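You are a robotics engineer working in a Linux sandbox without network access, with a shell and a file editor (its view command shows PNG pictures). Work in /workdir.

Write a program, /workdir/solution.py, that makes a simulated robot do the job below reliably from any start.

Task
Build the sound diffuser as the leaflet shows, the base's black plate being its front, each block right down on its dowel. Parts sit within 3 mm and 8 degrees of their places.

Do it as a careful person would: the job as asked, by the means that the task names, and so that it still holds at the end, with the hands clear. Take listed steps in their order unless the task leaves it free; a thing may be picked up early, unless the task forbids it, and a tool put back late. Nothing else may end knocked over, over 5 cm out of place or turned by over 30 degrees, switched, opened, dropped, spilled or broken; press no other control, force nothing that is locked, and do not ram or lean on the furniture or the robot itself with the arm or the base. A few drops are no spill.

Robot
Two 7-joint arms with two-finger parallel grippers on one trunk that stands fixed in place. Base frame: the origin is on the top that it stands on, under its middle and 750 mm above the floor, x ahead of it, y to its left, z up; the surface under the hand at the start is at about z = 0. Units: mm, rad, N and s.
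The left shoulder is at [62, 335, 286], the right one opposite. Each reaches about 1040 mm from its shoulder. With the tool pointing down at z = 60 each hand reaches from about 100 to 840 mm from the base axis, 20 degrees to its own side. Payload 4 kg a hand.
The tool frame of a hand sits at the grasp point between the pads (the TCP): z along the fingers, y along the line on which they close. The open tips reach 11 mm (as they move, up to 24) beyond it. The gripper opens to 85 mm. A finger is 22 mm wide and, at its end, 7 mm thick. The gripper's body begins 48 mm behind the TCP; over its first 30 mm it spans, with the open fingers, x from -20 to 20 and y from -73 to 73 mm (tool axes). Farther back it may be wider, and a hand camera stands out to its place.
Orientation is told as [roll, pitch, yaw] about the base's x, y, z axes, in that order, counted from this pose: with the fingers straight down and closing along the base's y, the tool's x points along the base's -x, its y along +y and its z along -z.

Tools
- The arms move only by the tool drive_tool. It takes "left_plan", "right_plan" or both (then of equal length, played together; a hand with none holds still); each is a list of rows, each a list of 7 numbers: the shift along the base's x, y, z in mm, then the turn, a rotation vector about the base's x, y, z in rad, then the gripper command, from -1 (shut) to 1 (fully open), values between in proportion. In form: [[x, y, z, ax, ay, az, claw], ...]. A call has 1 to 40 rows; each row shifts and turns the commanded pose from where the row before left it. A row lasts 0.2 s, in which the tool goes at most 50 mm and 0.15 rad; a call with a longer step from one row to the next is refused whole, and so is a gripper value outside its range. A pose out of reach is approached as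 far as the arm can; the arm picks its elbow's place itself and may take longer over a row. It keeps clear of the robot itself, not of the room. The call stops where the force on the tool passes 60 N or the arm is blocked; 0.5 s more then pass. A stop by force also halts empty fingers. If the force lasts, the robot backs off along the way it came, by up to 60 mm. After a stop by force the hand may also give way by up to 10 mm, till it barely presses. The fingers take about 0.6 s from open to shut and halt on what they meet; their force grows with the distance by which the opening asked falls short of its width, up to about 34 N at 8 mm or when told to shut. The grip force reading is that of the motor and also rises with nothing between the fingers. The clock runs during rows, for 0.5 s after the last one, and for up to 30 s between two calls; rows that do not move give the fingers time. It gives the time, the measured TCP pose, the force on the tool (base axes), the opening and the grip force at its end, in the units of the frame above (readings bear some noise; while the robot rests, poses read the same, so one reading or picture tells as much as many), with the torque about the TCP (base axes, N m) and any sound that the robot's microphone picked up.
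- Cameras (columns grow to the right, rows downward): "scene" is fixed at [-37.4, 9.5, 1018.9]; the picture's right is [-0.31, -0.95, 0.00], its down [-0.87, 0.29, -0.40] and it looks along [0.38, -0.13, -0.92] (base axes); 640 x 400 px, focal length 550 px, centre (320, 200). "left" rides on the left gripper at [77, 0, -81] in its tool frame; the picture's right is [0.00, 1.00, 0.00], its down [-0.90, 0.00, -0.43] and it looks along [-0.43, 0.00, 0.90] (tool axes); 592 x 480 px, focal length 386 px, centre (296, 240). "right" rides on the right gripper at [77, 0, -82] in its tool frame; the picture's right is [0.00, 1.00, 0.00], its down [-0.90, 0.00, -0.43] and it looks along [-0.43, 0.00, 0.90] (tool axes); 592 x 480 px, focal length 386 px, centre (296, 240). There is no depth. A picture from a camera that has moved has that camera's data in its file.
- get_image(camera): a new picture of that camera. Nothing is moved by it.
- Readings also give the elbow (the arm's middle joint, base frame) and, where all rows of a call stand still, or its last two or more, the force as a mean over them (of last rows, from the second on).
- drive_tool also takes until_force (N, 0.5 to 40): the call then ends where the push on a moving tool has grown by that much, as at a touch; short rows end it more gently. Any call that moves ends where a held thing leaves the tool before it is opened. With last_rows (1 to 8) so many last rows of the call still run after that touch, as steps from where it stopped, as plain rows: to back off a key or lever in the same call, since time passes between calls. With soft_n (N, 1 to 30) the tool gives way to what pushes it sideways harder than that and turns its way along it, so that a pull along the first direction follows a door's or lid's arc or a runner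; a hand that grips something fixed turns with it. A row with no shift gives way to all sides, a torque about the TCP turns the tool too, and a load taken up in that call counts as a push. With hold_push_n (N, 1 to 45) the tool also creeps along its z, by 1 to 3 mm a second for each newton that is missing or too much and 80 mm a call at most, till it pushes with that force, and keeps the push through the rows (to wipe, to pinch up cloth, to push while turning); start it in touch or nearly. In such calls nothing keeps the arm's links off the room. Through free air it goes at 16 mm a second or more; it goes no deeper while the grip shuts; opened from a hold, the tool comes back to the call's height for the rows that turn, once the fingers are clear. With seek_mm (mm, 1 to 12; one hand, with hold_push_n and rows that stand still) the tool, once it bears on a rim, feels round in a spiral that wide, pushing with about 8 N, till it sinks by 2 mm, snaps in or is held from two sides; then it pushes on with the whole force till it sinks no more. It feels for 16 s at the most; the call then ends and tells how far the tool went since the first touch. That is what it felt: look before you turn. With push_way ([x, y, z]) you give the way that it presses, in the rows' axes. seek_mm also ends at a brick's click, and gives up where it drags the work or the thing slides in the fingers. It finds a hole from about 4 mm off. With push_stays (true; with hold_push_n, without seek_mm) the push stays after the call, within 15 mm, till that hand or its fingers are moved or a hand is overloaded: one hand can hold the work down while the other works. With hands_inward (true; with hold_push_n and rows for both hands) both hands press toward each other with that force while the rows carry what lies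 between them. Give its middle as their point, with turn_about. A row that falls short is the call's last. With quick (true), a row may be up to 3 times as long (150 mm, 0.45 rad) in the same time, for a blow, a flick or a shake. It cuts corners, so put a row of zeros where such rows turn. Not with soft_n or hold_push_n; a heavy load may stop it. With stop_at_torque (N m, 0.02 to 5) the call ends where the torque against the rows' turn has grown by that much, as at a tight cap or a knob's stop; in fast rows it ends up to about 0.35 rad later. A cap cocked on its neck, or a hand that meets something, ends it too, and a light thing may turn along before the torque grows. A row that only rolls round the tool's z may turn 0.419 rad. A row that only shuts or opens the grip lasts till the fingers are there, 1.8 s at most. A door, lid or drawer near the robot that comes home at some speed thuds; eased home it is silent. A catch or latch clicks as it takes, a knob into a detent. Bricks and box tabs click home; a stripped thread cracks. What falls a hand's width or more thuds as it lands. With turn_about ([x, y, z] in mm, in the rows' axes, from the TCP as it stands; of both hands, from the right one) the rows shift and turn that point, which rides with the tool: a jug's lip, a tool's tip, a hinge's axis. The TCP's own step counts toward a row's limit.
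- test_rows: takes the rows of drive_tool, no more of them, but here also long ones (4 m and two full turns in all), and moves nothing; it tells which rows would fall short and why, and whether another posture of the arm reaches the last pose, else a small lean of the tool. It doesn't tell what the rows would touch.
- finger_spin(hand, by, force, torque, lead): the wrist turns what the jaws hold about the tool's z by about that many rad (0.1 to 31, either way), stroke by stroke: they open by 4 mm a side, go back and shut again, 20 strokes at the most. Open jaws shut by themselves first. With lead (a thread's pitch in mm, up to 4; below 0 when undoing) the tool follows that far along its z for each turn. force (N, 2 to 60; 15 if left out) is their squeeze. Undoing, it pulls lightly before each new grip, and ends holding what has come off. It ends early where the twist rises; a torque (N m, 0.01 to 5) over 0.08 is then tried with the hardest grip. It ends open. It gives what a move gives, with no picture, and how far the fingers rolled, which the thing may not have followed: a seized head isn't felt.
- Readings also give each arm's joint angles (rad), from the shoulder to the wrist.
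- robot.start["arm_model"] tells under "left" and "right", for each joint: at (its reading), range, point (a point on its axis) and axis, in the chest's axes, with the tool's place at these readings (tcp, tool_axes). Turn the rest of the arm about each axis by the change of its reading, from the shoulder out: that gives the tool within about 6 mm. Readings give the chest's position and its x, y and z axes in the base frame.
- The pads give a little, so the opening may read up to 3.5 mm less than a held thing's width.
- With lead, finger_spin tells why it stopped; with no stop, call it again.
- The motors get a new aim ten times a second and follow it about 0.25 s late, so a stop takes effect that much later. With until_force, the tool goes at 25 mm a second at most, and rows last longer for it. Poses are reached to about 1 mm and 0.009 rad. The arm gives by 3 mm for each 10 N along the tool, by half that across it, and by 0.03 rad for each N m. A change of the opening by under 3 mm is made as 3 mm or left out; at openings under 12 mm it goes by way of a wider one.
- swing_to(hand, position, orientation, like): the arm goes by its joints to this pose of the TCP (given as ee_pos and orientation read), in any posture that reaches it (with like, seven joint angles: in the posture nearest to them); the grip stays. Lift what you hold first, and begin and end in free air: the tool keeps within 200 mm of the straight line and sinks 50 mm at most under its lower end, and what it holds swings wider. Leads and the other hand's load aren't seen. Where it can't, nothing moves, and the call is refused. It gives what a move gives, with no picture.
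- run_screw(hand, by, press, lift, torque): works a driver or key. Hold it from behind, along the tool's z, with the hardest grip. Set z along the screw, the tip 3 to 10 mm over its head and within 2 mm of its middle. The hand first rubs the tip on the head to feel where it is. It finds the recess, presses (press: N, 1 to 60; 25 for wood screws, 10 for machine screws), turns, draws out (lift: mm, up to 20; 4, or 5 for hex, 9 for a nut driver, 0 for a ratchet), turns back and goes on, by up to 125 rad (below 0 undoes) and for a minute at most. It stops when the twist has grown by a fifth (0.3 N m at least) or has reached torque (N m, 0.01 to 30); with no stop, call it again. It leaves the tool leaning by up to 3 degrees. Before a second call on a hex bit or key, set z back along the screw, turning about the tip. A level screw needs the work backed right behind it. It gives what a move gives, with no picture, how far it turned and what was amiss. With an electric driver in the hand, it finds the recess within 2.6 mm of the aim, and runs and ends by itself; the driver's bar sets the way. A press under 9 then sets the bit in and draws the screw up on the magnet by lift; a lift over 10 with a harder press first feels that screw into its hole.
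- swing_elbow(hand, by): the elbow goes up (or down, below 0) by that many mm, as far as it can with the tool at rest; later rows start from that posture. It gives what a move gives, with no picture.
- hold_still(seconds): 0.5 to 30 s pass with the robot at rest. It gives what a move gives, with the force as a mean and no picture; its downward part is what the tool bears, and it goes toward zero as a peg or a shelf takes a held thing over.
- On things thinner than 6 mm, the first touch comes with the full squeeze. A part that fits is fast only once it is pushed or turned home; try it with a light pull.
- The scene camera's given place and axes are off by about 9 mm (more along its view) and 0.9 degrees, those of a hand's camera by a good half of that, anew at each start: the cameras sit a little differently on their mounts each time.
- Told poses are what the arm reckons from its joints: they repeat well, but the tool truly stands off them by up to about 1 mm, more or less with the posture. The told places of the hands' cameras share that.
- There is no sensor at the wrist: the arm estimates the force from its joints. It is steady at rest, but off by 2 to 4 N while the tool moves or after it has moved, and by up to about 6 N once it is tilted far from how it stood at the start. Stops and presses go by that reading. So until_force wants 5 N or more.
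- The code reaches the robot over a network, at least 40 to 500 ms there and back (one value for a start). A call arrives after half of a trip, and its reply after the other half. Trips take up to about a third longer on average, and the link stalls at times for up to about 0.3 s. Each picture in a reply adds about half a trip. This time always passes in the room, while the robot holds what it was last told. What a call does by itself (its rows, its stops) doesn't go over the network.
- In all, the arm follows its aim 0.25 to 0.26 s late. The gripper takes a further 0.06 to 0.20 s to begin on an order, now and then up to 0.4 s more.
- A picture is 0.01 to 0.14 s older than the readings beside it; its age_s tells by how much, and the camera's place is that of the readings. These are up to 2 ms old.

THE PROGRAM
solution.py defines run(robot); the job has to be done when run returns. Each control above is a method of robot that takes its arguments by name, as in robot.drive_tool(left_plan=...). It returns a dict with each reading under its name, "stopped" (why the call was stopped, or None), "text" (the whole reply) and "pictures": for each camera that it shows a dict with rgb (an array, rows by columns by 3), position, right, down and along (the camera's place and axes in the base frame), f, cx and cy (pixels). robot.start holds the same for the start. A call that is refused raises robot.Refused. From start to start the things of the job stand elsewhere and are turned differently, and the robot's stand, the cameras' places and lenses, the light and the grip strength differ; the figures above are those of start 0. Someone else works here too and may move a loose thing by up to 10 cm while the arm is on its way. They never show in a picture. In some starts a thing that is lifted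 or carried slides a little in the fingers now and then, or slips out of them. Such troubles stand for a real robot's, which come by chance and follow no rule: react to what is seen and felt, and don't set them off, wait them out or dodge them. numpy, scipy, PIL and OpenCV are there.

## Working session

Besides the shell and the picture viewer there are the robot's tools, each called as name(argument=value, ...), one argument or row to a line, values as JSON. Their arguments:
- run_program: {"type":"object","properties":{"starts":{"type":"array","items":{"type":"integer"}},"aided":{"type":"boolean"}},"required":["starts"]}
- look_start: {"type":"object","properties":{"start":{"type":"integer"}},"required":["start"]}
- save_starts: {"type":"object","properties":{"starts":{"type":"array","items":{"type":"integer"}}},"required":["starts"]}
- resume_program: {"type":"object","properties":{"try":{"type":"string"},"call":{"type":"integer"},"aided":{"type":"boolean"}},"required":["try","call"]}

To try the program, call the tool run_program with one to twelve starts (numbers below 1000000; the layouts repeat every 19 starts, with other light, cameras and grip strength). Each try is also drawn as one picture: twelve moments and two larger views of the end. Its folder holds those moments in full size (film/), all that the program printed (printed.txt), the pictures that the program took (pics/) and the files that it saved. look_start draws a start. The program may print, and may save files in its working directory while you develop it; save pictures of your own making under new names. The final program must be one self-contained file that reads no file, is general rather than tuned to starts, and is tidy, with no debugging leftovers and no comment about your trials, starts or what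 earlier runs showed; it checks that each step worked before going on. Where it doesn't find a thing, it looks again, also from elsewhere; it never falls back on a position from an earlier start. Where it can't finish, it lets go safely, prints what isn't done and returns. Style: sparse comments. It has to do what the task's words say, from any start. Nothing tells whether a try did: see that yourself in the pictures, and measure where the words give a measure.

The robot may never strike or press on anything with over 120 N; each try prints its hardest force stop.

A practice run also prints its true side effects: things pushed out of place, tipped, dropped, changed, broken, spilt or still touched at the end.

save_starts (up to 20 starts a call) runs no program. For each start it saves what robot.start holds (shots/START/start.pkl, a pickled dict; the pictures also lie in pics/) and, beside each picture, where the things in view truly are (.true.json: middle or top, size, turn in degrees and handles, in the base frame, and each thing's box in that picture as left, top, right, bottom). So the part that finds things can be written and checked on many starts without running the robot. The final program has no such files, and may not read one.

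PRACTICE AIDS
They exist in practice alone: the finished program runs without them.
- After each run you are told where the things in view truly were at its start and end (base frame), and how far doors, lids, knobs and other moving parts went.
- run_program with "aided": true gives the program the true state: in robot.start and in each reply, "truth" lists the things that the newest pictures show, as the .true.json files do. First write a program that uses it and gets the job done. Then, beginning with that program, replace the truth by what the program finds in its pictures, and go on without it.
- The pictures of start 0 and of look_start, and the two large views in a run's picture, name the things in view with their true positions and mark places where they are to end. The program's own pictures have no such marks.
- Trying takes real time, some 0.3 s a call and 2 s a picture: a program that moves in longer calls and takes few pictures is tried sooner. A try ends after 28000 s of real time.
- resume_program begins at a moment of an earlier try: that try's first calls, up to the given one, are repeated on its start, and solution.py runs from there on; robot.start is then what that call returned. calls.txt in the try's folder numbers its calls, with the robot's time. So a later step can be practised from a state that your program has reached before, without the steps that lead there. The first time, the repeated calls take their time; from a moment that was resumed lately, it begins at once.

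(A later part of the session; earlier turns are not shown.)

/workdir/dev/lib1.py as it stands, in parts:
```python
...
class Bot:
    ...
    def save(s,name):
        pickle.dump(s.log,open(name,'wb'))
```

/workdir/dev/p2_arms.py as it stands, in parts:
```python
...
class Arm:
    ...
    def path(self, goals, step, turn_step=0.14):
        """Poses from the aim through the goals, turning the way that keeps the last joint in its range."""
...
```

```bash
cd /workdir; sed -n 520,1000p solution.py
```

```text
    pads, fits = p + 12 * R[:, 2], []
    for swing, drop in itertools.product((0, 6, -6, 14, -14, 24, -24), (*range(0, 33, 4), -4)):
        swung = turn(R[:, 1] * swing * DEG)
        start = guess.at(pads + swung @ (guess.p - drop * UP - pads), swung @ guess.R)
        block, support, _ = edge_fit([view], start, IN_HAND, others, R)
        fits.append((support - norm(block.p - guess.p) / 400 - norm(turn_of(block.R @ guess.R.T)) / 3, block, support))
        if fits[-1][0] > 0.92:
            break
    return max(fits, key=lambda fit: fit[0])[1:]


def rings(*radii):
    return np.vstack([about_z(angle)[:, 0] * r for r in radii for angle in np.arange(12) * np.pi / 6])


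def end_darkness(views, block, end, others):
    """The brightness of an end's middle over that of its border, in the best view of it; None where there is none."""
    face, best, ratio = end * block.half[2] * UP, 0.45, None
    for view in views:
        line = view.p - block.world(face)
        quality = end * unit(line) @ block.R[:, 2] * view.f / norm(line)
        if quality > best and view.sees(block.world(face + rings(10)), others).all():
            middles = np.vstack([np.zeros(3), rings(3)])[:, None]
            inner, outer = (sample(view.sharp, view.project(block.world(face + middles + spots))).sum(2)
                            for spots in (rings(1.2, 2.4, 3.6), rings(8, 10)))
            best, ratio = quality, (np.percentile(inner, 35, axis=1) / np.percentile(outer, 35, axis=1)).min()
    return ratio


def hole_side(views, block, others):
    """Which end of the block's own z has the hole: 1 or -1, or 0 where no picture shows an end well enough."""
    ends = [end_darkness(views, block, end, others) for end in (1, -1)]
    if not any(ends):
        return 0
    doubtful = 0.78 if block.lean < 45 * DEG else 0.88
    return 1 if (ends[0] or doubtful) < (ends[1] or doubtful) else -1


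def read_leaflet(view):
    """The colour of each cell in the leaflet's picture from above, and that picture's corners; or None."""
    r, b, _ = view.tone.transpose(2, 0, 1)
    ink = ((r > 0.14) & (r - b > 0.42) | (view.shade["blue"] > 0.5)) & view.free
    ink = cv2.morphologyEx(ink.astype(np.uint8), cv2.MORPH_CLOSE, np.ones((3, 3), np.uint8))
    x, y = BASE_HALF[:2]
    frame = np.float32([[x, y], [x, -y], [-x, -y], [-x, y]])
    patch = np.stack(np.meshgrid(*[np.linspace(-11, 11, 6)] * 2), -1).reshape(-1, 2)
    for contour in cv2.findContours(ink, cv2.RETR_EXTERNAL, cv2.CHAIN_APPROX_NONE)[0]:
        hull = cv2.convexHull(contour)
        if cv2.contourArea(hull) < 3000 or len(hull) < 5:
            continue
        quad = cv2.approxPolyN(hull, 4).reshape(4, 2).astype(np.float32)
        if cv2.contourArea(hull) < 0.94 * cv2.contourArea(quad):
            continue
        if cv2.contourArea(quad, oriented=True) < 0:
            quad = quad[::-1]
        for k in range(4):
            warp = cv2.getPerspectiveTransform(frame, np.roll(quad, k, 0))

            def tones(points):
                return sample(view.tone, cv2.perspectiveTransform(np.float32(points)[None], warp))[0]

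            plate = [np.median(tones([[s * 69, v] for v in range(-35, 36, 7)])[:, 2]) for s in (-1, 1)]
            if plate[0] > plate[1] - 0.6:
                continue
            cells = {cell: tones(patch + [(1 - cell[0]) * PITCH, (1.5 - cell[1]) * PITCH]) for cell in CELLS}
            if max(np.std(t, 0).max() for t in cells.values()) > 0.12:
                continue
            plan = {cell: printed_colour(*np.median(t, 0)[:2]) for cell, t in cells.items()}
            if all(list(plan.values()).count(colour) == len(CELLS) // len(HEIGHTS) for colour in HEIGHTS):
                return plan, np.roll(quad, k, 0)
    return None


def leaflet_body(views, quads):
    """A box whose face is the leaflet, from the corners of its picture in two views."""
    cameras = [np.c_[view.R.T, -view.R.T @ view.p] for view in views]
    points = cv2.triangulatePoints(*cameras, *(((quad - view.centre) / view.f).T for view, quad in zip(views, quads)))
    corners = (points[:3] / points[3]).T
    left = unit(np.array([1, -1, -1, 1]) @ corners * [1, 1, 0])
    out = unit(np.cross(np.array([1, 1, -1, -1]) @ corners, left))
    axes = np.c_[np.cross(left, out), left, out]
    return Body(corners.mean(0) + 120 * left - 100 * out, axes, [280, 230, 100], "paper")


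def printed_colour(r, b):
    if b - r > 0.22:
        return "blue"
    if r + 0.45 * b > 0.45:
        return "red"
    return "yellow" if b < -0.4 else "white"



# ---------------------------------------------------------------- the arms

UPPER_ARM, FOREARM, WRIST = 420.8, 314.4, 310.0
HAND_PARTS = [((-40, -40, -300), (40, 40, -70)), ((40, -15, -117), (98, 15, -73)),
              ((-62, -20, -112), (-35, 20, -73)), ((30, -47, -177), (82, 47, -138))]
MAST = Body([0, 0, 65], np.eye(3), [80, 35, 65])
PARKING, CRUISE, ELBOW_LIMIT = np.array([355.0, 485.0, 325.0]), 175.0, 440.0
OPEN, READY, NARROW, SHUT = 85.0, 58.0, 46.0, 0.0


def pose_at(p, yaw, tilt=0.0):
    """A tool pose. At yaw 0 the camera is on the robot's side; tilt leans the tool about its closing line."""
    return np.array(p, float), about_z(yaw) @ turn([0, tilt, 0]) @ TOOL_DOWN


def heading(R):
    return np.arctan2(-R[0, 1], R[1, 1])


def slant(pose):
    return np.arccos(np.clip(-pose[1][2, 2], -1, 1))


def at_height(pose, z):
    return np.array([pose[0][0], pose[0][1], z]), pose[1]


def raised(pose, by):
    return pose[0] + by * UP, pose[1]


def held_as(block, tool):
    """The block in the tool's axes."""
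    return block.at((block.p - tool[0]) @ tool[1], tool[1].T @ block.R)


def carried(held, tool):
    return held.at(tool[0] + tool[1] @ held.p, tool[1] @ held.R)


def tool_for(held, block):
    """The tool pose that brings a held block to this pose."""
    R = block.R @ held.R.T
    return block.p - R @ held.p, R


@functools.lru_cache(None)
def hand_skin(width):
    parts = bodies_of(finger_parts(width) + HAND_PARTS, np.zeros(3), np.eye(3))
    return np.vstack([part.world(skin(part.half, 5.0 if part.p[2] > -40 else 14.0)) for part in parts])


def clearance(tool, width, things, floor=0.0):
    """The least distance from the hand to the floor and to these things."""
    points = tool[0] + hand_skin(width) @ tool[1].T
    least = points[:, 2].min() - floor
    for thing in [*things, MAST]:
        near = points[points[:, 2] < thing.top + 12]
        if len(near) and thing.distance(tool[0]) < 220:
            least = min(least, thing.distance(near).min())
    return least


def headroom(poses, shape, things, margin):
    """The TCP height from which on a shape (points in the tool's axes) passes over everything along the poses."""
    points = np.vstack([p * [1, 1, 0] + shape @ R.T for p, R in poses])
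    need = RIM_Z / 2 - points[:, 2].min()
    for thing in [*things, MAST]:
        flat = about_z(thing.yaw)[:, :2]
        over = (np.abs((points - thing.p) @ flat) < np.abs(flat.T @ thing.R) @ thing.half + margin).all(1)
        if over.any():
            need = max(need, max(thing.top, DOWEL_Z) - points[over, 2].min())
    return need


class Link:
    """The robot with its latest readings."""

    def __init__(self, robot):
        self.robot, self.readings = robot, dict(robot.start)

    def call(self, name, **arguments):
        try:
            reply = getattr(self.robot, name)(**arguments)
        except self.robot.Refused as refusal:
            raise Trouble(f"{name} was refused: {refusal}") from refusal
        self.readings.update(reply)
        return reply


class Arm:
    """One arm. Its aim is the commanded pose, from which the rows are counted."""

    def __init__(self, link, name):
        self.link, self.name = link, name
        self.side = 1 if name == "left" else -1
        self.shoulder = np.array([60.0, 330.0 * self.side, 286.0])
        self.lens = Lens()
        self.aim, self.opening = self.pose, OPEN
        self.held, self.parked = None, False

    def reading(self, what):
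        return np.array(self.link.readings[f"{self.name}_{what}"], float)

    @property
    def pose(self):
        return self.reading("ee_pos"), Rotation.from_euler("xyz", self.reading("orientation")).as_matrix() @ TOOL_DOWN

    @property
    def width(self):
        return float(self.reading("gripper_width"))

    def easy_yaw(self, pose):
        """The yaw at which the last joint stands in the middle of its range."""
        line = self.line_to(pose)
        return np.pi + np.arctan2(line[1], line[0])

    def twist(self, pose):
        return wrap(heading(pose[1]) - self.easy_yaw(pose))

    def line_to(self, pose):
        """From the shoulder to the wrist."""
        return pose[0] - WRIST * pose[1][:, 2] - self.shoulder

    def upper_arm(self, pose):
        """From the shoulder to the elbow at its highest."""
        span, way = norm(self.line_to(pose)), unit(self.line_to(pose))
        along = min((UPPER_ARM ** 2 - FOREARM ** 2 + span ** 2) / (2 * span), UPPER_ARM)
        return along * way + np.sqrt(UPPER_ARM ** 2 - along ** 2) * unit(UP - way * way[2])

    def room_at(self, pose):
        """How far the elbow, at its highest, stays from the limit at the robot's side."""
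        return ELBOW_LIMIT - self.side * (self.shoulder + self.upper_arm(pose))[1]

    def stoop(self, pose):
        """How far the upper arm leans toward the wrist. Below 0 the elbow tends to swing out."""
        return self.upper_arm(pose)[:2] @ unit(self.line_to(pose)[:2]) / UPPER_ARM

    def reaches(self, pose, spare=0.0):
        """Whether the arm takes this pose with its elbow up, its joints off their limits and clear of the other arm."""
        (p, R), line = pose, self.line_to(pose)
        wrist = self.shoulder + line
        if not 258 < norm(line) < 718 or norm(line[:2]) < 170 + spare or abs(self.twist(pose)) > 135 * DEG:
            return False
        other = np.array([self.shoulder[:2], PARKING[:2] * [1, self.side]]) * [1, -1]
        if norm(wrist[:2] - other).min() < 135 + spare or norm((p + R @ [90, 0, -120])[:2] - other).min() < 100 + spare:
            return False
        if wrist[0] > 300 + 0.55 * wrist[2] or wrist[0] < 120 or abs(wrist[1]) > 500 or self.room_at(pose) < 10:
            return False
        forearm = unit(line - self.upper_arm(pose))
        bend = unit(np.cross(forearm, R[:, 2]))
        return 0.25 < np.arccos(forearm @ R[:, 2]) < 1.9 and bend @ unit(np.cross(UP, line)) > 0.3

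    def path(self, goals, step, turn_step=0.14):
        """Poses from the aim through the goals, turning the way that keeps the last joint in its range."""
        poses = [self.aim]
        guess = self.easy_yaw(self.aim) - self.side * self.reading("joint angles")[6]
        yaw = guess + wrap(heading(self.aim[1]) - guess)
        for p, R in goals:
            start, start_R = poses[-1]
            easy = self.easy_yaw((p, R))
            next_yaw = yaw + wrap(heading(R) - yaw)
            if abs(next_yaw - yaw) > 0.3 or abs(next_yaw - easy) > 160 * DEG:
                next_yaw = easy + wrap(heading(R) - easy)
            lean = about_z(-yaw) @ start_R
            swing = turn_of(about_z(-next_yaw) @ R @ lean.T)
            count = int(np.ceil(max(norm(p - start) / step, (abs(next_yaw - yaw) + norm(swing)) / turn_step, 1)))
            for s in np.arange(1, count + 1) / count:
                poses.append((start + (p - start) * s, about_z(yaw + (next_yaw - yaw) * s) @ turn(swing * s) @ lean))
            yaw = next_yaw
        return poses

    def plan(self, poses):
        claw = float(np.interp(self.opening, [SHUT, OPEN], [-1, 1]))
        rows = [[*(b[0] - a[0]).tolist(), *turn_of(b[1] @ a[1].T).tolist(), claw] for a, b in zip(poses, poses[1:])]
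        return {f"{self.name}_plan": rows}

    def can_go(self, *goals):
        poses = self.path(goals, 150, 0.6)[:41]
        return not any("fall short" in key for key in self.link.call("test_rows", **self.plan(poses)))

    @property
    def wound(self):
        return abs(self.reading("joint angles")[0]) > 0.55

    @property
    def elbow_room(self):
        return ELBOW_LIMIT - self.side * self.reading("elbow")[1]

    def unwind(self):
        """Turns the shoulder back to the front, with the tool staying in its place."""
        p, R = self.aim
        joints, line = self.reading("joint angles"), self.line_to(self.aim)
        if self.wound and abs(joints[1]) > 0.04 and p[2] > CRUISE - 10 and not self.held:
            joints[[0, 1, 2, 4]] = 0.1, self.stoop(self.aim), 0.1 + self.side * np.arctan2(line[1], line[0]), 0
            orientation = Rotation.from_matrix(R @ TOOL_DOWN).as_euler("xyz")
            with contextlib.suppress(Trouble):
                self.link.call("swing_to", hand=self.name, position=p.tolist(), orientation=orientation.tolist(),
                               like=joints.tolist())

    def tuck_elbow(self):
        """Lifts an elbow that has sagged outward."""
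        sag = self.shoulder[2] + self.upper_arm(self.aim)[2] - self.reading("elbow")[2]
        if self.elbow_room < (70 if self.aim[0][2] > CRUISE - 40 else 40) and sag > 3:
            with contextlib.suppress(Trouble):
                self.link.call("swing_elbow", hand=self.name, by=float(sag + 10))

    def drive(self, poses, **options):
        self.parked = False
        stopped = self.link.call("drive_tool", **self.plan(poses), **options)["stopped"]
        if self.held and self.width < SIDE - 5:
            self.aim, self.held = self.pose, None
            raise Trouble("a block slipped out of the fingers")
        return stopped

    def go(self, *goals, step=45.0):
        """Goes through the goals in stretches so short that the elbow cannot stray far to the side."""
        poses = self.path(goals, step)
        while len(poses) > 1:
            stoops = np.array([self.stoop(pose) for pose in poses])
            cramped = (stoops < 0.2) & (stoops.min() < -0.02)
            if len(poses) > 3:
                if cramped[0]:
                    self.unwind()
                self.tuck_elbow()
            count = int(np.clip(self.elbow_room / 32, 2, 40))
            if self.wound and cramped.any():
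                count = min(count, max(1, cramped.argmax()))
            part, poses = poses[:count + 1], poses[count:]
            stopped = self.drive(part)
            p, R = self.pose
            if stopped or norm(p - part[-1][0]) > 8 or norm(turn_of(R @ part[-1][1].T)) > 0.06:
                self.back_off(part)
                raise Trouble(f"the {self.name} arm stopped: {stopped or 'it fell short'}")
            self.aim = part[-1]

    def back_off(self, poses):
        """Returns a little along the way on which the arm was stopped."""
        p, R = self.aim = self.pose
        got = np.argmin([norm(q - p) + 200 * norm(turn_of(Q @ R.T)) for q, Q in poses])
        self.drive(self.path([poses[max(0, got - 3)]], 30.0)[:41])
        self.aim = self.pose

    def touch(self, point, force=7.0):
        """Goes gently and straight to a point; tells whether it met something on the way."""
        start, R = self.aim
        way = unit(point - start)
        stopped = self.drive(self.path([(point, R)], 5.0 + norm(point - start) / 40), until_force=force)
        self.aim = (start + way * ((self.pose[0] - start) @ way) if stopped else point), R
        return bool(stopped)

    def grip(self, opening):
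        self.opening, self.held = opening, None
        self.drive([self.aim] * 2)

    def look(self):
        picture = self.link.call("get_image", camera=self.name)["pictures"][self.name]
        return View(picture, self.lens, self.pose, self.width)


def grasps(block, tilts, tight):
    """Tool poses that pinch the block across its width, each with a cost."""
    end = block.half[2] - SIDE / 2
    upright = block.lean < 45 * DEG
    places = [end * np.sign(block.R[2, 2])] if upright else [0.0] if end < 5 else [end, 0.0, -end]
    for closing in (*block.R.T[:2], *-block.R.T[:2]):
        if abs(closing[2]) > 0.6:
            continue
        for tilt, along, aside in itertools.product(tilts, places, (0, -6, 6) if tight else (0,)):
            z = turn(closing * tilt * DEG) @ downward(closing)
            R = np.c_[np.cross(closing, z), closing, z]
            for back in (-12, 0, 5) if tight else (-12, 0):
                reach = tip_reach(SIDE) + 7 * abs(np.sin(tilt * DEG)) + back
                cost = abs(tilt) / 4 + abs(aside) / 2 + max(back / 2, back / 8) + (along != end) / 2
                yield cost, (block.world([0, 0, along]) + aside * R[:, 0] - reach * z, R)


def downward(closing):
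    """The steepest way down between pads that close along this line."""
    return unit(closing * closing[2] - UP)


# ---------------------------------------------------------------- the job

SMALL_TILTS, LARGE_TILTS = (0, 7, -7, 14, -14, 21, -21), (35, -35, 45, -45, 55, -55)
NUDGES = np.mgrid[-3:3.1:0.25, -3:3.1:0.25, 0:1].reshape(3, -1).T
CUBE_TURNS = Rotation.create_group("O").as_matrix()
Move = collections.namedtuple("Move", "cost arm block grasp opening target")


def tipped(block):
    """0 for a block with its hole down, 1 for one on its side, 2 for one on its head."""
    return round(np.arccos(np.clip(block.R[2, 2], -1, 1)) / (np.pi / 2))


def misfit(block, target):
    """How far a block is from a seat, as a share of what is let pass."""
    return max(norm(block.p - target.p) / 3.0, abs(wrap(block.yaw - target.yaw, np.pi / 2)) / (5 * DEG))


class Job:
    def __init__(self, robot):
        link = Link(robot)
        self.left, self.right = self.arms = Arm(link, "left"), Arm(link, "right")
        self.active, self.prepared = self.left, False
        self.base, self.plan, self.leaflet = None, None, None
        self.loose, self.placed = [], {}
        self.bare, self.origin = np.zeros(TABLE.shape[:2], bool), None

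    def seats(self, base=None):
        return [seat(base or self.base, cell, colour) for cell, colour in self.placed.items()]

    def things(self, but=None):
        return [thing for thing in [self.base, self.leaflet, *self.seats(), *self.loose] if thing not in (but, None)]

    def obstacles(self, but=None):
        dowels = [Body(seat(self.base, cell, "white").p * [1, 1, 0], self.base.R, [3, 3, DOWEL_Z])
                  for cell in CELLS if cell not in self.placed]
        return self.things(but) + dowels

    def open_cells(self, colour):
        return [cell for cell in CELLS if cell not in self.placed and self.plan[cell] == colour]

    def missing(self, colour):
        have = [*self.placed.values(), *(block.colour for block in self.loose)]
        return list(self.plan.values()).count(colour) - have.count(colour)

    # ---- getting about

    def travel(self, arm, goal):
        """Goes to the goal over the top of whatever stands between."""
        poses = arm.path([goal], 20.0)
        things = self.things(self.leaflet)
        z = headroom(poses, hand_skin(READY if arm.held else OPEN)[::2], things, 15) + 15
        z = max(z, headroom(poses, arm.held.world(skin(arm.held.half, 10)), things, 18) + 12 if arm.held else CRUISE)
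        goals = [goal]
        if goal[0][2] < z - 0.5:
            goals.insert(0, at_height(goal, z))
        if arm.aim[0][2] < z - 0.5:
            goals.insert(0, at_height(arm.aim, z))
        arm.go(*goals)

    def park(self, arm):
        if not arm.parked:
            self.travel(arm, pose_at(PARKING * [1, arm.side, 1], np.pi))
            arm.unwind()
            arm.parked = True

    def use(self, arm):
        self.park(self.right if arm is self.left else self.left)
        self.active = arm

    def look_from(self, arm, pose):
        self.use(arm)
        arm.opening = SHUT if arm.held else OPEN
        self.travel(arm, pose)
        return arm.look()

    def views_of(self, point, directions, leans=(0.3,)):
        """Pictures of a place, with the camera standing off it in each of these directions that an arm reaches."""
        views = []
        for direction in directions:
            arms = sorted(self.arms, key=lambda a: a is not self.active)
            for lean, swerve, arm in itertools.product(leans, (0, 0.5, -0.5), arms):
                camera = point + 250 * (np.sin(lean) * about_z(direction + swerve)[:, 0] + np.cos(lean) * UP)
                R = pose_at(camera, direction + swerve + np.pi, 0.45 - lean)[1]
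                pose = camera - R @ [77, 0, -82], R
                pose = at_height(pose, max(pose[0][2], 140))
                if arm.reaches(pose, 60) and clearance(pose, OPEN, self.things()) > 25:
                    self.use(arm)
                    if arm.can_go(at_height(pose, max(pose[0][2], CRUISE)), pose):
                        with contextlib.suppress(Trouble):
                            views.append(self.look_from(arm, pose))
                        break
        return views

    # ---- finding things

    def survey(self, arm, x=290):
        """Pictures of the arm's side of the table."""
        places = (-110, 60, 240) if arm is self.left else (-370, -200)
        return [self.look_from(arm, pose_at([x, y, 300], np.pi - arm.side * np.pi / 2, 20 * DEG)) for y in places]

    def survey_all(self, x=290):
        return [view for arm in sorted(self.arms, key=lambda a: a is not self.active) for view in self.survey(arm, x)]

    def calibrate(self, arm):
        """Finds the base from several sides, which also tells how the camera sits on the hand."""
```

```bash
cd /workdir; sed -n 1000,1520p solution.py
```

```text
        """Finds the base from several sides, which also tells how the camera sits on the hand."""
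        for x in (290, 340, 250, 290):
            arm.lens.mount[:] = 0
            views = self.survey(arm, x)
            sights = [sight for sight in map(find_base, views) if sight]
            if not sights:
                continue
            middle = sights[0][0].p[:2]
            for quarter, z in (1, 260), (1, 150), (2, 150), (2, 260), (0, 175):
                pose = pose_at([*middle, z], quarter * arm.side * np.pi / 2)
                if arm.can_go(pose):
                    sights += filter(None, [find_base(self.look_from(arm, pose))])
            base = start = self.flat(sights[-1][0])
            marks = [sight[1] for sight in sights]
            for tolerance in (50, 15, 5, 2):
                base = solve(marks, base, start, spread_of(20, 0.3, 0.03, 10), np.eye(3), tolerance, arm.lens)
            misses = [np.median(np.abs(m.misses(base))) for m in marks]
            if len(sights) >= 3 and max(misses) < 2.0:
                self.base = self.flat(base)
                return views
        raise Trouble("the base was not found")

    @staticmethod
    def flat(base):
        return base.at([*base.p[:2], BASE_HALF[2]], about_z(base.yaw))

    def read_plan(self):
        """Reads the leaflet from two places, which also tells where it stands."""
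        readings = []
        for z, y in itertools.product((320, 280), (-190, -100, -230, -140, -40, 20)):
            view = self.look_from(self.left, pose_at([400, y, z], 0.0, -12 * DEG))
            plan, quad = read_leaflet(view) or (None, None)
            for earlier_plan, earlier_view, earlier_quad in readings:
                if plan == earlier_plan:
                    self.plan, self.leaflet = plan, leaflet_body([earlier_view, view], [earlier_quad, quad])
                    return
            if plan:
                readings.append((plan, view, quad))
        raise Trouble("the leaflet could not be read")

    def track_base(self, views, held=()):
        """Refits the base, or finds it anew where it has been moved; tells whether it is seen."""
        def refit(base, reach=3.0):
            return joint_fit(views, base, spread_of(2, 0.4, 0.05, 1), [*self.seats(base), *self.loose, *held], reach)

        base, support = refit(self.base)
        if support < 0.75:
            found = [self.flat(sight[0]) for sight in (find_base(view, held) for view in views) if sight]
            fits = [refit(base) for base in found if pinned(views, base, [*self.seats(base), *held])]
            base, support = max([refit(self.base, 5.0), *fits], key=lambda fit: fit[1])
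        if support >= 0.75:
            self.base = self.flat(base)
        return support >= 0.75

    def drop_moved(self, views, blocks, least):
        """Strikes off those blocks that the pictures do not show where they were; tells whether there are any."""
        count = len(self.loose)
        for block in blocks:
            others = self.things(block)
            showing = [view for view in views if view.sees(block.world(skin(block.half, 10)), others).mean() > 0.6]
            merit = borne_out(showing, block, spread_of(2, 1, 1, 3), others)[1] if showing else 1.0
            if merit < least:
                self.loose.remove(block)
        return len(self.loose) < count

    def take_stock(self, views):
        """Brings the known blocks up to date with these pictures; tells whether all are accounted for."""
        self.drop_moved(views, list(self.loose), 0.6)
        for upright, colour in itertools.product((True, False), reversed(HEIGHTS)):
            for block in find_blocks(views, colour, self.things(), upright) if self.missing(colour) else ():
                self.enter(block, views, upright)
                if not self.missing(colour):
                    break
        for view in views:
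            plain = norm(sample(view.tone, view.project(TABLE))[..., :2]) < 0.13
            self.bare |= plain & view.sees(TABLE, self.things())
        return not any(map(self.missing, HEIGHTS))

    def enter(self, block, views, sure):
        """Lists a block that has been found, after a closer look unless it plainly stands on end."""
        side = hole_side(views, block, self.things()) if sure and block.lean < 0.1 else 0
        if not side:
            along = np.arctan2(block.R[1, 2], block.R[0, 2]) + np.array([0, 2, 1, 3]) * np.pi / 2
            close = self.views_of(block.p, along, (0.95, 0.7) if block.lean > 0.7 else [0.25]) or views
            block, merit = settled(close, block, spread_of(3, 3, 4, 4), self.things())
            if merit < 0.7:
                return
            side = hole_side(close + views, block, self.things())
        if side > 0 or side == 0 and block.R[2, 2] < 0:
            block.R = block.R * [1, -1, -1]
        for cell in self.open_cells(block.colour):
            if not tipped(block) and misfit(block, seat(self.base, cell, block.colour)) < 1:
                self.placed[cell] = block.colour
                return
        self.loose.append(block)

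    def search(self, point):
        """Looks round a place, then over the whole table, till the base and all blocks are known again."""
        views = self.views_of(np.array([*point[:2], 30.0]), np.array([1, 0, -1, 2]) * np.pi / 2)
        views += self.views_of(self.base.p, [np.pi], [0.1])
        if views and self.track_base(views) and self.take_stock(views):
            return
        for x in (290, 360, 240):
            wide = self.survey_all(x)
            if self.track_base(wide) and self.take_stock(wide + views):
                return
        raise Trouble("not all blocks were found")

    def free_spots(self, block, tip, away=None):
        """Bare places on the table with room for the block, the roomiest first."""
        free = self.bare.copy()
        for thing in [*self.things(block), MAST]:
            free &= thing.distance(TABLE + 20 * UP) > 12
        room = cv2.distanceTransform(np.pad(free, 1).astype(np.uint8), cv2.DIST_L2, 5)[1:-1, 1:-1] * GRID_STEP
        fits = room > norm(block.half[1:] if tip == 1 else block.half[:2]) + 4
        merit = np.minimum(room, 75) - norm(TABLE - block.p) / 12 - np.maximum(220 - TABLE[..., 0], 0) / 3
        if away:
            fits &= away.distance(TABLE + 20 * UP) > 100
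        spots = []
        while fits.any() and len(spots) < 6:
            spots.append(TABLE[fits][merit[fits].argmax()])
            fits &= norm(TABLE - spots[-1]) > 50
        return spots

    # ---- choosing a move

    def seat_targets(self, cell):
        target = seat(self.base, cell, self.plan[cell])
        return [target.at(target.p, target.R @ about_z(k * np.pi / 2)) for k in range(4)]

    @staticmethod
    def table_targets(block, spots, tip):
        turns = [about_z(yaw) @ R for R in CUBE_TURNS for yaw in (0, np.pi / 4) if tipped(block.at(block.p, R)) == tip]
        return [block.at(spot + UP * (np.abs(R[2]) @ block.half), R) for spot in spots for R in turns]

    def opening_for(self, block, grasp, others, tight):
        """The opening with which the fingers get round the block without touching anything, or None."""
        around = self.bare[norm(TABLE - block.p * [1, 1, 0]) < 36]
        floor = 1.0 if around.size > 200 and around.all() else TRAY_RIM_Z - 1
        for opening, need in [(READY, 4.0), (NARROW, 1.5)][:1 + tight]:
            if min(clearance(grasp, opening, others, floor), clearance(grasp, NARROW, [block]) + 2) > need:
                return opening
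        return None

    def can_place(self, arm, held, target, others):
        place = tool_for(held, target)
        return (abs(place[1][2, 1]) < 0.1 and slant(place) < 58 * DEG and arm.reaches(place) and arm.room_at(place) > 55
                and arm.reaches(raised(place, 100)) and clearance(place, NARROW, others, 3.0) > 1.5)

    def moves(self, blocks, targets, tilts, tight, ignoring=None):
        """Ways to take one of the blocks to one of the targets, the best ones first."""
        drafts = []
        for block in blocks:
            for cost, grasp in grasps(block, tilts, tight):
                held = held_as(block, grasp)
                for arm in self.arms:
                    if not (arm.reaches(grasp) and arm.reaches(raised(grasp, 100))):
                        continue
                    cramped = max(0, 60 - arm.room_at(grasp)) / 10
                    for target in targets:
                        place = tool_for(held, target)
                        if abs(place[1][2, 1]) < 0.1 and slant(place) < 58 * DEG:
                            twists = arm.twist(grasp), arm.twist(place)
                            effort = abs(twists[0]) / 2 + abs(twists[1]) + abs(twists[0] - twists[1]) / 2
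                            effort += 2 * (arm is not self.active) + norm(block.p - target.p) / 200 + 8 * slant(place)
                            drafts.append(Move(cost + cramped + effort, arm, block, grasp, None, target))
        openings = {}
        for move in sorted(drafts, key=lambda move: move.cost):
            others = [o for o in self.obstacles(move.block) if o is not ignoring]
            if id(move.grasp) not in openings:
                openings[id(move.grasp)] = self.opening_for(move.block, move.grasp, others, tight)
            opening = openings[id(move.grasp)]
            if opening and self.can_place(move.arm, held_as(move.block, move.grasp), move.target, others):
                yield move._replace(opening=opening)

    def choose(self, blocks, targets, tilts, wanted=None):
        """The best move that the robot says it can make, or None."""
        for tight in (False, True):
            moves = list(itertools.islice(filter(wanted, self.moves(blocks, targets, tilts, tight)), 14))
            for move in sorted(moves, key=lambda move: move.arm is not moves[0].arm):
                self.use(move.arm)
                place = tool_for(held_as(move.block, move.grasp), move.target)
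                z = max(move.grasp[0][2], place[0][2]) + 90
                above = at_height(move.grasp, z)
                if move.arm.can_go(above, move.grasp, above, at_height(place, z), place):
                    return move
        return None

    # ---- handling a block

    def confirm(self, view, block):
        """Refits a block that is about to be taken."""
        others = self.things(block)
        if view.sees(block.world(skin(block.half, 10)), others, 3).mean() < 0.4:
            return
        seen, merit = borne_out([view], block, spread_of(3, 1, 0.3 if block.lean < 3 * DEG else 2, 4), others, 4)
        if merit < 0.65 or norm(seen.p - block.p) > 7:
            self.loose.remove(block)
            raise Trouble("a block was not where it had been")
        block.p, block.R = seen.p, seen.R

    def pick(self, move):
        arm, block = move.arm, move.block
        held, way = held_as(block, move.grasp), downward(move.grasp[1][:, 1])
        arm.aim, arm.opening = arm.pose, move.opening
        near = [other for other in self.loose if norm(other.p - block.p) < 130]
        run_in = move.grasp[0] - 30 * way, move.grasp[1]
        z = max(headroom([run_in], hand_skin(move.opening), self.things(self.leaflet), 12) + 15, run_in[0][2] + 20)
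        self.travel(arm, at_height(run_in, max(z, max(other.top for other in near) + 32)))
        view = arm.look()
        self.confirm(view, block)
        if tipped(block) != 1 and hole_side([view], block, self.things(block)) > 0:
            block.R = block.R * [1, -1, -1]
            raise Trouble("a block stood the other way up")
        if self.drop_moved([view], [other for other in near if other is not block], 0.4):
            raise Trouble("a block was not where it had been")
        p, R = tool_for(held, block)
        arm.go(at_height((p - 30 * way, R), arm.aim[0][2]))
        if (way[2] > -0.99 and arm.touch(p - 30 * way)) or arm.touch(p):
            self.loose.remove(block)
            raise Trouble("the fingers met something")
        self.confirm(arm.look(), block)
        arm.grip(SHUT)
        self.loose.remove(block)
        if abs(arm.width - SIDE) > 3.5:
            raise Trouble("the grip missed")
        arm.held, self.origin = held_as(block, arm.pose), block
        arm.held.p[1] = 0

    def sight(self, arm):
        """A picture, and the held block as it shows there."""
        view = arm.look()
        block, support = find_held(view, carried(arm.held, view.tool), self.things())
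        held = held_as(block, view.tool)
        if support < 0.72:
            raise Trouble("the held block could not be made out")
        arm.held = held
        return view, block

    def fetch_base(self, arm):
        """Finds the base again with a block in the hand."""
        middle = self.base.p[:2]
        for shift in ([0, 0], [0, 70], [0, -70], [70, 0], [-50, 0]):
            pose = pose_at([*middle + shift, 290], heading(arm.aim[1]), 15 * DEG)
            if arm.reaches(pose) and self.track_base([self.look_from(arm, pose)], [carried(arm.held, pose)]):
                return
        raise Trouble("the base was not found")

    def hover_height(self, arm, place, margin):
        """The TCP height at which hand and block clear all that stands within the margin."""
        block = arm.held.world(skin(arm.held.half, 10))
        return max(headroom([place], block, [self.base, *self.seats()], margin),
                   headroom([place], np.vstack([block, hand_skin(READY)]), self.things(self.leaflet), 18)) + 12

    def line_up(self, arm, cell, target):
        """Holds the block over its dowel by sight; gives the aim's height at which it will be home."""
        shift = np.inf
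        for _ in range(8):
            targets = sorted(self.seat_targets(cell), key=lambda t: norm(turn_of(t.R @ target.R.T)))
            target = next((t for t in targets if self.can_place(arm, arm.held, t, self.obstacles())), None)
            if not target:
                raise Trouble("the block sits badly in the fingers")
            place = tool_for(arm.held, target)
            low, high = (self.hover_height(arm, place, margin) for margin in (18, 200))
            if norm(place[0][:2] - arm.aim[0][:2]) > 6 or arm.aim[0][2] < low - 9:
                arm.go(at_height(arm.aim, max(arm.aim[0][2], high)))
                self.travel(arm, at_height(place, high))
            view, block = self.sight(arm)
            if not self.track_base([view], [block]):
                self.fetch_base(arm)
                continue
            target = min(self.seat_targets(cell), key=lambda t: norm(turn_of(t.R @ target.R.T)))
            place = tool_for(held_as(block, arm.aim), target)
            shift, swing = norm(target.p[:2] - block.p[:2]), norm(turn_of(target.R @ block.R.T))
            low, z = self.hover_height(arm, place, 18), arm.aim[0][2]
            if shift < 6 and swing < 4 * DEG and z > low - 9:
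                arm.go(at_height(place, np.clip(z - 3, low - 6, low)))
                if shift < 0.9 and swing < 1.2 * DEG and z < low + 10:
                    return place[0][2]
            else:
                self.travel(arm, at_height(place, max(z, low)))
        if shift > 2.5:
            raise Trouble("the block could not be lined up")
        return place[0][2]

    def lower(self, arm, cell, home):
        """Lowers the block, trying a little aside where it lands too high; tells whether it went right down."""
        doubt = norm(NUDGES)
        for _ in range(16):
            touched = arm.touch(at_height(arm.aim, home - 8)[0])
            if touched and abs(arm.aim[0][2] - home) < 2.5:
                return True
            view, block = self.sight(arm)
            self.track_base([view], [block])
            off = block.p - seat(self.base, cell, block.colour).p
            if norm(off[:2]) > 4 or off[2] < 3:
                return norm(off[:2]) <= 4 and off[2] < 3
            home, steps = arm.aim[0][2] - off[2], NUDGES - off * [1, 1, 0]
            away = [unit((block.p - other.p) * [1, 1, 0]) for other in self.seats()
                    if abs(other.top - block.bottom) < 5 and other.distance(block.p - block.half * UP) < PITCH]
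            doubt += 3 * ((steps @ np.transpose(away)).max(1) < 1.2 if away else norm(steps) < 1.4)
            p, R = raised(arm.aim, 4)
            arm.go((p, R), (p + steps[doubt.argmin()], R))
        return False

    def insert(self, arm, cell, target):
        if not any(self.lower(arm, cell, self.line_up(arm, cell, target)) for _ in range(2)):
            raise Trouble("a block did not go down")
        self.let_go(arm, NARROW)
        self.placed[cell] = self.plan[cell]
        if not self.check_seats([arm.look()], [cell], 0.7):
            raise Trouble("a block was not seen on its dowel")

    def check_seats(self, views, cells, least):
        """Strikes off those cells whose blocks are not seen right down in their places; tells whether all are."""
        self.track_base(views)
        seats = dict(zip(self.placed, self.seats()))
        for cell in cells:
            target = seats[cell]
            others = [other for other in [self.base, *seats.values(), *self.loose] if other is not target]
            top = target.world(skin(target.half, 10) * [1, 1, 0] + target.half * UP)
            showing = [view for view in views if view.sees(top, others).mean() > 0.6]
            seen, merit = borne_out(showing or views, target, spread_of(1.5, 0.4, 0.5, 2), others)
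            if merit < least or misfit(seen, target) > 1:
                del self.placed[cell]
        return all(cell in self.placed for cell in cells)

    def let_go(self, arm, opening):
        arm.grip(opening)
        arm.go(raised(arm.aim, 55))

    def set_down(self, arm, target):
        place = tool_for(arm.held, target)
        self.travel(arm, raised(place, 40))
        self.sight(arm)
        place = tool_for(arm.held, target)
        arm.go(raised(place, 15))
        arm.touch(raised(place, -6)[0])
        if arm.aim[0][2] > place[0][2] + 8:
            raise Trouble("something was in the way of a block")
        self.let_go(arm, NARROW + 4)

    def put_aside(self, arm):
        """Frees a hand that still holds a block."""
        arm.go(at_height(arm.aim, max(arm.aim[0][2], self.hover_height(arm, arm.aim, 200))))
        block = carried(arm.held, arm.aim)
        spots = [self.free_spots(block, tip) for tip in range(3)]
        targets = [target for tip in range(3) for target in self.table_targets(block, spots[tip], tip)]
        targets.sort(key=lambda t: slant(tool_for(arm.held, t)) * 3 + abs(arm.twist(tool_for(arm.held, t))))
        if self.origin.bottom < 10 and self.origin.lean < 3 * DEG:
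            targets.append(self.origin)
        target = next((t for t in targets if self.can_place(arm, arm.held, t, self.obstacles())), None)
        if target:
            with contextlib.suppress(Trouble):
                self.set_down(arm, target)
        if arm.held:
            self.lower_and_open(arm, [*self.free_spots(block, 1, target), self.origin.p][0])

    def lower_and_open(self, arm, spot):
        """Lowers whatever the hand holds at this spot till it touches, and lets go."""
        self.travel(arm, (np.array([*spot[:2], max(arm.aim[0][2], CRUISE)]), arm.aim[1]))
        arm.touch(at_height(arm.aim, tip_reach(SIDE))[0])
        self.let_go(arm, READY)

    # ---- the whole job

    def shift(self, block, tip, away=None):
        """Moves a block to a bare place where that is of use; tells whether it could."""
        if tip:
            onward = self.table_targets(block, self.free_spots(block, tip - 1)[:3], tip - 1), LARGE_TILTS
        else:
            onward = [t for cell in self.open_cells(block.colour) for t in self.seat_targets(cell)], SMALL_TILTS

        @functools.lru_cache(None)
        def useful(target):
            return away or tip < tipped(block) or any(self.moves([target], *onward, tight=False, ignoring=block))

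        targets = self.table_targets(block, self.free_spots(block, tip, away), tip)
        move = self.choose([block], targets, SMALL_TILTS + LARGE_TILTS, lambda move: useful(move.target))
        if move:
            self.pick(move)
            self.set_down(move.arm, move.target)
            self.loose.append(move.target)
        return bool(move)

    def pushes(self, block):
        """Ways to push a block over bare table to where the fingers get round it: arm, first pose and last pose."""
        others, shell = self.obstacles(block), block.world(skin(block.half, 10))
        ways = [unit(way * [1, 1, 0]) for way in (*block.R.T, *-block.R.T) if abs(way[2]) < 0.3]
        for length, way in itertools.product((45, 70, 100, 140), ways):
            target, steps = block.at(block.p + length * way, block.R), np.linspace(0, length, 8)[:, None] * way
            gaps = [min(other.distance(shell + step).min() for other in others) for step in steps]
            under = self.bare[target.distance(TABLE + target.p[2] * UP) < 0]
            if min(gaps) < min(gaps[0], 4) - 2 or under.sum() <= 0.9 * max(under.size, 60):
                continue
            if not any(self.opening_for(target, grasp, others, False) for _, grasp in grasps(target, [0], False)):
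                continue
            behind = block.p * [1, 1, 0] - (np.abs(way @ block.R) @ block.half + 24) * way + 17 * UP
            for tilt, quarter, arm in itertools.product(SMALL_TILTS, range(4), self.arms):
                R = pose_at(behind, np.arctan2(way[1], way[0]) + quarter * np.pi / 2, tilt * DEG)[1]
                poses = [(behind - tip_reach(SHUT) * R[:, 2] + step, R) for step in steps * (1 + 20 / length)]
                if (all(arm.reaches(pose) and clearance(pose, SHUT, others, TRAY_RIM_Z) > 2 for pose in poses)
                        and clearance(poses[0], SHUT, [block]) > 4):
                    yield arm, poses[0], poses[-1]

    def shove(self, block):
        """Pushes a block clear with shut fingers; tells whether it could."""
        for arm, start, end in itertools.islice(self.pushes(block), 8):
            self.use(arm)
            if arm.can_go(at_height(start, CRUISE), start, end):
                arm.opening = SHUT
                self.travel(arm, at_height(start, CRUISE))
                self.confirm(arm.look(), block)
                self.loose.remove(block)
                if not arm.touch(start[0]):
                    arm.touch(end[0], 10.0)
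                    arm.touch(arm.aim[0] + 6 * unit(start[0] - end[0]))
                arm.go(at_height(arm.aim, CRUISE))
                self.search(end[0])
                return True
        return False

    def rearrange(self, blocks):
        """Brings one of the blocks a step nearer to standing free: stands it up, moves it, or clears its neighbour."""
        for block in blocks:
            tip = tipped(block)
            if tip and self.shift(block, tip - 1) or self.shift(block, tip):
                return
        for block in blocks:
            near = [other for other in self.loose if other is not block and block.distance(other.p * [1, 1, 0]) < 100]
            for other in sorted(near, key=lambda other: block.distance(other.p * [1, 1, 0]) - other.top / 3):
                if self.shift(other, tipped(other), away=block):
                    return
        if not any(self.shove(block) for block in blocks if block.top < 55):
            raise Trouble("no way was found to take a block")

    def in_the_way(self, block):
        beside = self.base.distance(block.world(skin(block.half, 10)) * [1, 1, 0]).min() < 25
        return block.bottom > 12 or beside and tipped(block) > 0

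    def advance(self):
        """Makes the next move; the leaflet's steps go from the shortest blocks to the tallest."""
        colour = min((self.plan[cell] for cell in CELLS if cell not in self.placed), key=HEIGHTS.get)
        blocks = sorted(filter(self.in_the_way, self.loose), key=lambda block: -block.top)
        blocks = blocks or [block for block in self.loose if block.colour == colour]
        ready = [block for block in blocks if block.colour == colour and not tipped(block)]
        for cell in self.open_cells(colour):
            move = self.choose(ready, self.seat_targets(cell), SMALL_TILTS)
            if move:
                self.pick(move)
                return self.insert(move.arm, cell, move.target)
        self.rearrange(blocks)

    def inspect(self):
        """Looks at the finished work from above."""
        views = [view for y in (-45, 45)
                 for view in self.views_of(self.base.world([0, y, 60]), [np.pi, np.pi / 2, -np.pi / 2], [0.1])]
        if not views or not self.check_seats(views, CELLS, 0.55):
            raise Trouble("a block was not seen on its dowel")

    def recover(self):
        """Frees the hand and looks where things have got to."""
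        arm = self.active
        if arm.held:
            self.put_aside(arm)
        elif arm.opening < NARROW:
            arm.grip(NARROW)
        arm.go(at_height(arm.aim, max(arm.aim[0][2], CRUISE)))
        self.search(arm.aim[0])

    def prepare(self):
        """Finds the base, the plan and the blocks."""
        views = self.calibrate(self.left)
        self.read_plan()
        views += self.calibrate(self.right)
        self.prepared = True
        if not self.take_stock(views):
            self.search(self.base.p)

    def build(self):
        troubles, upset = collections.Counter(), False
        for _ in range(80):
            try:
                if not self.prepared:
                    self.prepare()
                elif upset:
                    self.recover()
                upset = False
                if len(self.placed) == len(CELLS):
                    return self.inspect()
                self.advance()
            except Trouble as trouble:
                upset = True
                troubles[len(self.placed)] += 1
                if troubles[len(self.placed)] > 6:
                    raise
        raise Trouble("too many moves were needed")

    def withdraw(self):
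        """Sets down what a hand still holds and takes both hands clear."""
        for arm in sorted(self.arms, key=lambda a: a is not self.active):
            if arm.held:
                with contextlib.suppress(Trouble):
                    self.put_aside(arm)
            with contextlib.suppress(Trouble):
                if arm.held:
                    self.lower_and_open(arm, self.origin.p)
                self.park(arm)


def run(robot):
    job = Job(robot)
    try:
        job.build()
    except Trouble as trouble:
        cells = [(row + 1, column + 1) for row, column in CELLS if (row, column) not in job.placed]
        print(f"Not finished: {trouble}. Not done (row from the back, column from the left): {cells}")
    job.withdraw()
```

```bash
cd /workdir; for d in runs/035_*; do echo "$d: printed=[$(cat $d/printed.txt | head -c 300)]  $(grep -ci 'left the\|leaves\|slip\|thud' $d/calls.txt)"; done; ls runs/035_start19016; head -5 runs/035_start19016/calls.txt | cut -c1-250; grep -i 'stop' runs/035_start19016/calls.txt | cut -c1-220 | head -60
```

```text
runs/035_start19004: printed=[]  0
runs/035_start19005: printed=[]  0
runs/035_start19006: printed=[]  0
runs/035_start19007: printed=[]  0
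runs/035_start19010: printed=[]  0
runs/035_start19011: printed=[]  0
runs/035_start19012: printed=[]  0
runs/035_start19016: printed=[]  0
runs/035_start19017: printed=[]  0
runs/035_start19018: printed=[]  0
calls.txt
film
film.png
pics
printed.txt
solution.py
1 1.1 s drive_tool
2 2.3 s drive_tool
3 3.5 s drive_tool
4 4.6 s drive_tool
5 5.8 s drive_tool
```

View /workdir/runs/035_start19016/film.png

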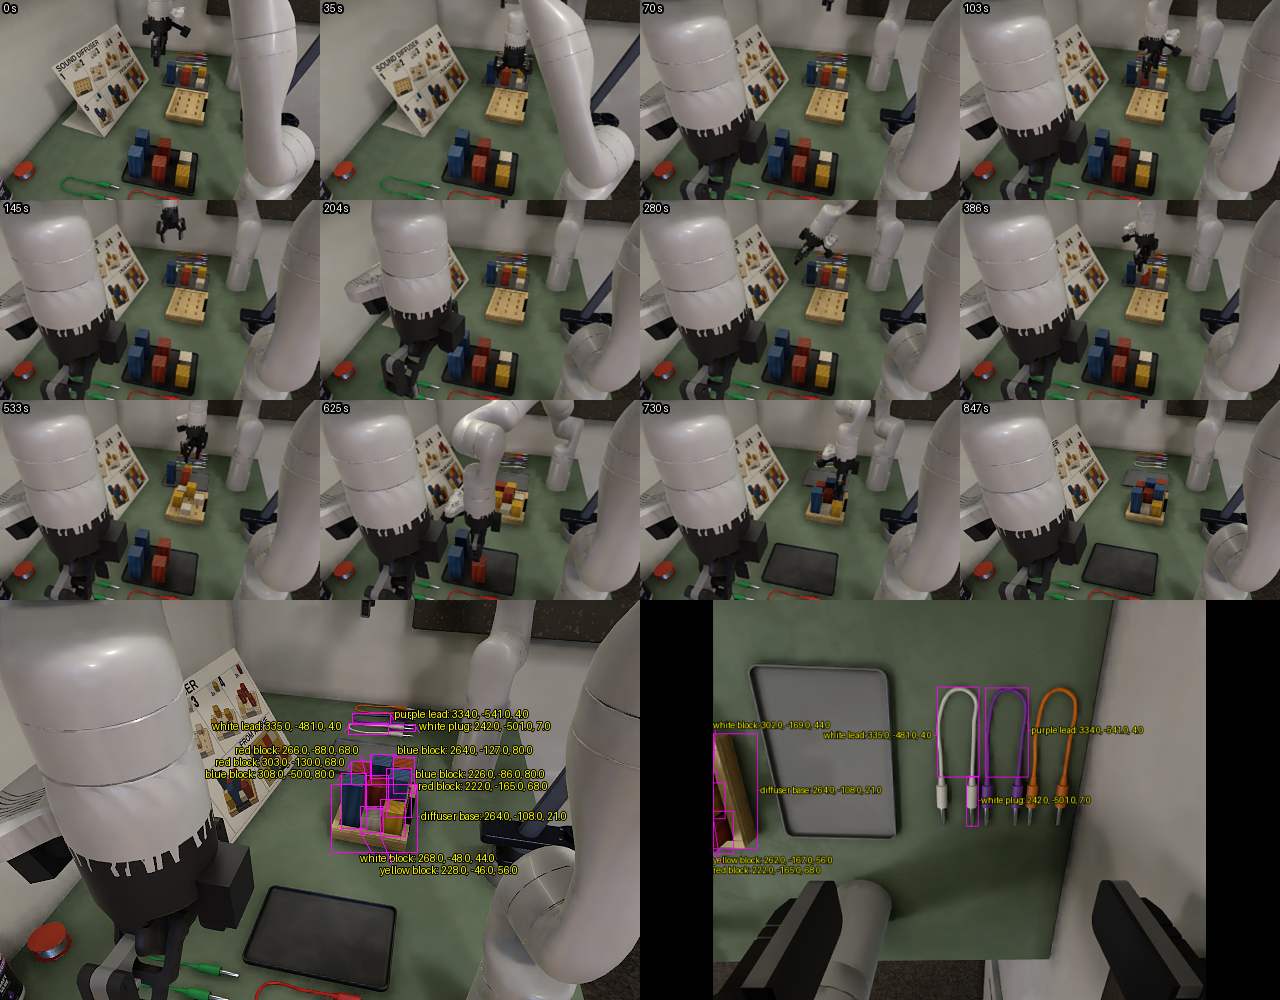

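```bash
cd /workdir; ls runs/035_start19016/pics | head -80; grep -n get_image runs/035_start19016/calls.txt | sed -n 15,70p | tr '\n' ';'
```

```text
000_left.json
000_left.png
000_right.json
000_right.png
000_scene.json
000_scene.png
018_left.json
018_left.png
023_left.json
023_left.png
026_left.json
026_left.png
032_left.json
032_left.png
036_left.json
036_left.png
041_left.json
041_left.png
044_left.json
044_left.png
050_left.json
050_left.png
053_left.json
053_left.png
055_left.json
055_left.png
073_right.json
073_right.png
076_right.json
076_right.png
080_right.json
080_right.png
083_right.json
083_right.png
090_right.json
090_right.png
094_right.json
094_right.png
106_right.json
106_right.png
120_right.json
120_right.png
128_right.json
128_right.png
138_right.json
138_right.png
151_right.json
151_right.png
158_right.json
158_right.png
170_left.json
170_left.png
175_left.json
175_left.png
178_left.json
178_left.png
181_left.json
181_left.png
185_left.json
185_left.png
188_left.json
188_left.png
200_right.json
200_right.png
204_right.json
204_right.png
209_right.json
209_right.png
220_right.json
220_right.png
228_right.json
228_right.png
235_right.json
235_right.png
245_right.json
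245_right.png
260_right.json
260_right.png
267_right.json
267_right.png
75:75 90.1 s get_image;78:78 92.4 s get_image;88:88 104.3 s get_image;99:99 123.1 s get_image;106:106 131.1 s get_image;115:115 142.1 s get_image;126:126 155.8 s get_image;132:132 162.3 s get_image;143:143 178.7 s get_image;147:147 184.2 s get_image;150:150 186.3 s get_image;153:153 191.6 s get_image;156:156 194.8 s get_image;159:159 197.7 s get_image;170:170 211.8 s get_image;173:173 214.8 s get_image;178:178 222.8 s get_image;188:188 234.5 s get_image;195:195 241.3 s get_image;202:202 250.9 s get_image;211:211 263.7 s get_image;224:224 281.5 s get_image;231:231 291.5 s get_image;234:234 294.5 s get_image;245:245 309.3 s get_image;247:247 312.1 s get_image;250:250 315.0 s get_image;264:264 334.3 s get_image;278:278 349.4 s get_image;286:286 358.3 s get_image;296:296 370.2 s get_image;299:299 376.6 s get_image;308:308 388.2 s get_image;310:310 389.7 s get_image;315:315 395.4 s get_image;320:320 402.8 s get_image;323:323 409.0 s get_image;327:327 415.6 s get_image;329:329 417.3 s get_image;334:334 424.6 s get_image;345:345 442.3 s get_image;348:348 447.9 s get_image;352:352 453.5 s get_image;354:354 455.3 s get_image;359:359 461.3 s get_image;363:363 467.2 s get_image;366:366 472.1 s get_image;370:370 478.7 s get_image;372:372 480.2 s get_image;377:377 487.0 s get_image;389:389 505.8 s get_image;392:392 511.5 s get_image;396:396 517.6 s get_image;398:398 520.4 s get_image;400:400 522.1 s get_image;403:403 526.5 s get_image;
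```

```bash
cd /workdir; cat > dev/sheet2.py <<'E'
import sys,glob,os
from PIL import Image,ImageDraw
d,lo,hi,out=sys.argv[1],int(sys.argv[2]),int(sys.argv[3]),sys.argv[4]
fs=[f for f in sorted(glob.glob(d+'/pics/*.png')) if lo<=int(os.path.basename(f).split('_')[0])<=hi]
W,H,C=266,216,6
S=Image.new('RGB',(W*C,H*((len(fs)+C-1)//C)))
for i,f in enumerate(fs):
    im=Image.open(f).convert('RGB').resize((W,H)); ImageDraw.Draw(im).text((3,3),os.path.basename(f),fill=(255,255,0)); S.paste(im,(W*(i%C),H*(i//C)))
S.save(out); print(len(fs))
E
python dev/sheet2.py runs/035_start19016 100 380 dev/s19016.png
```

```text
38
```

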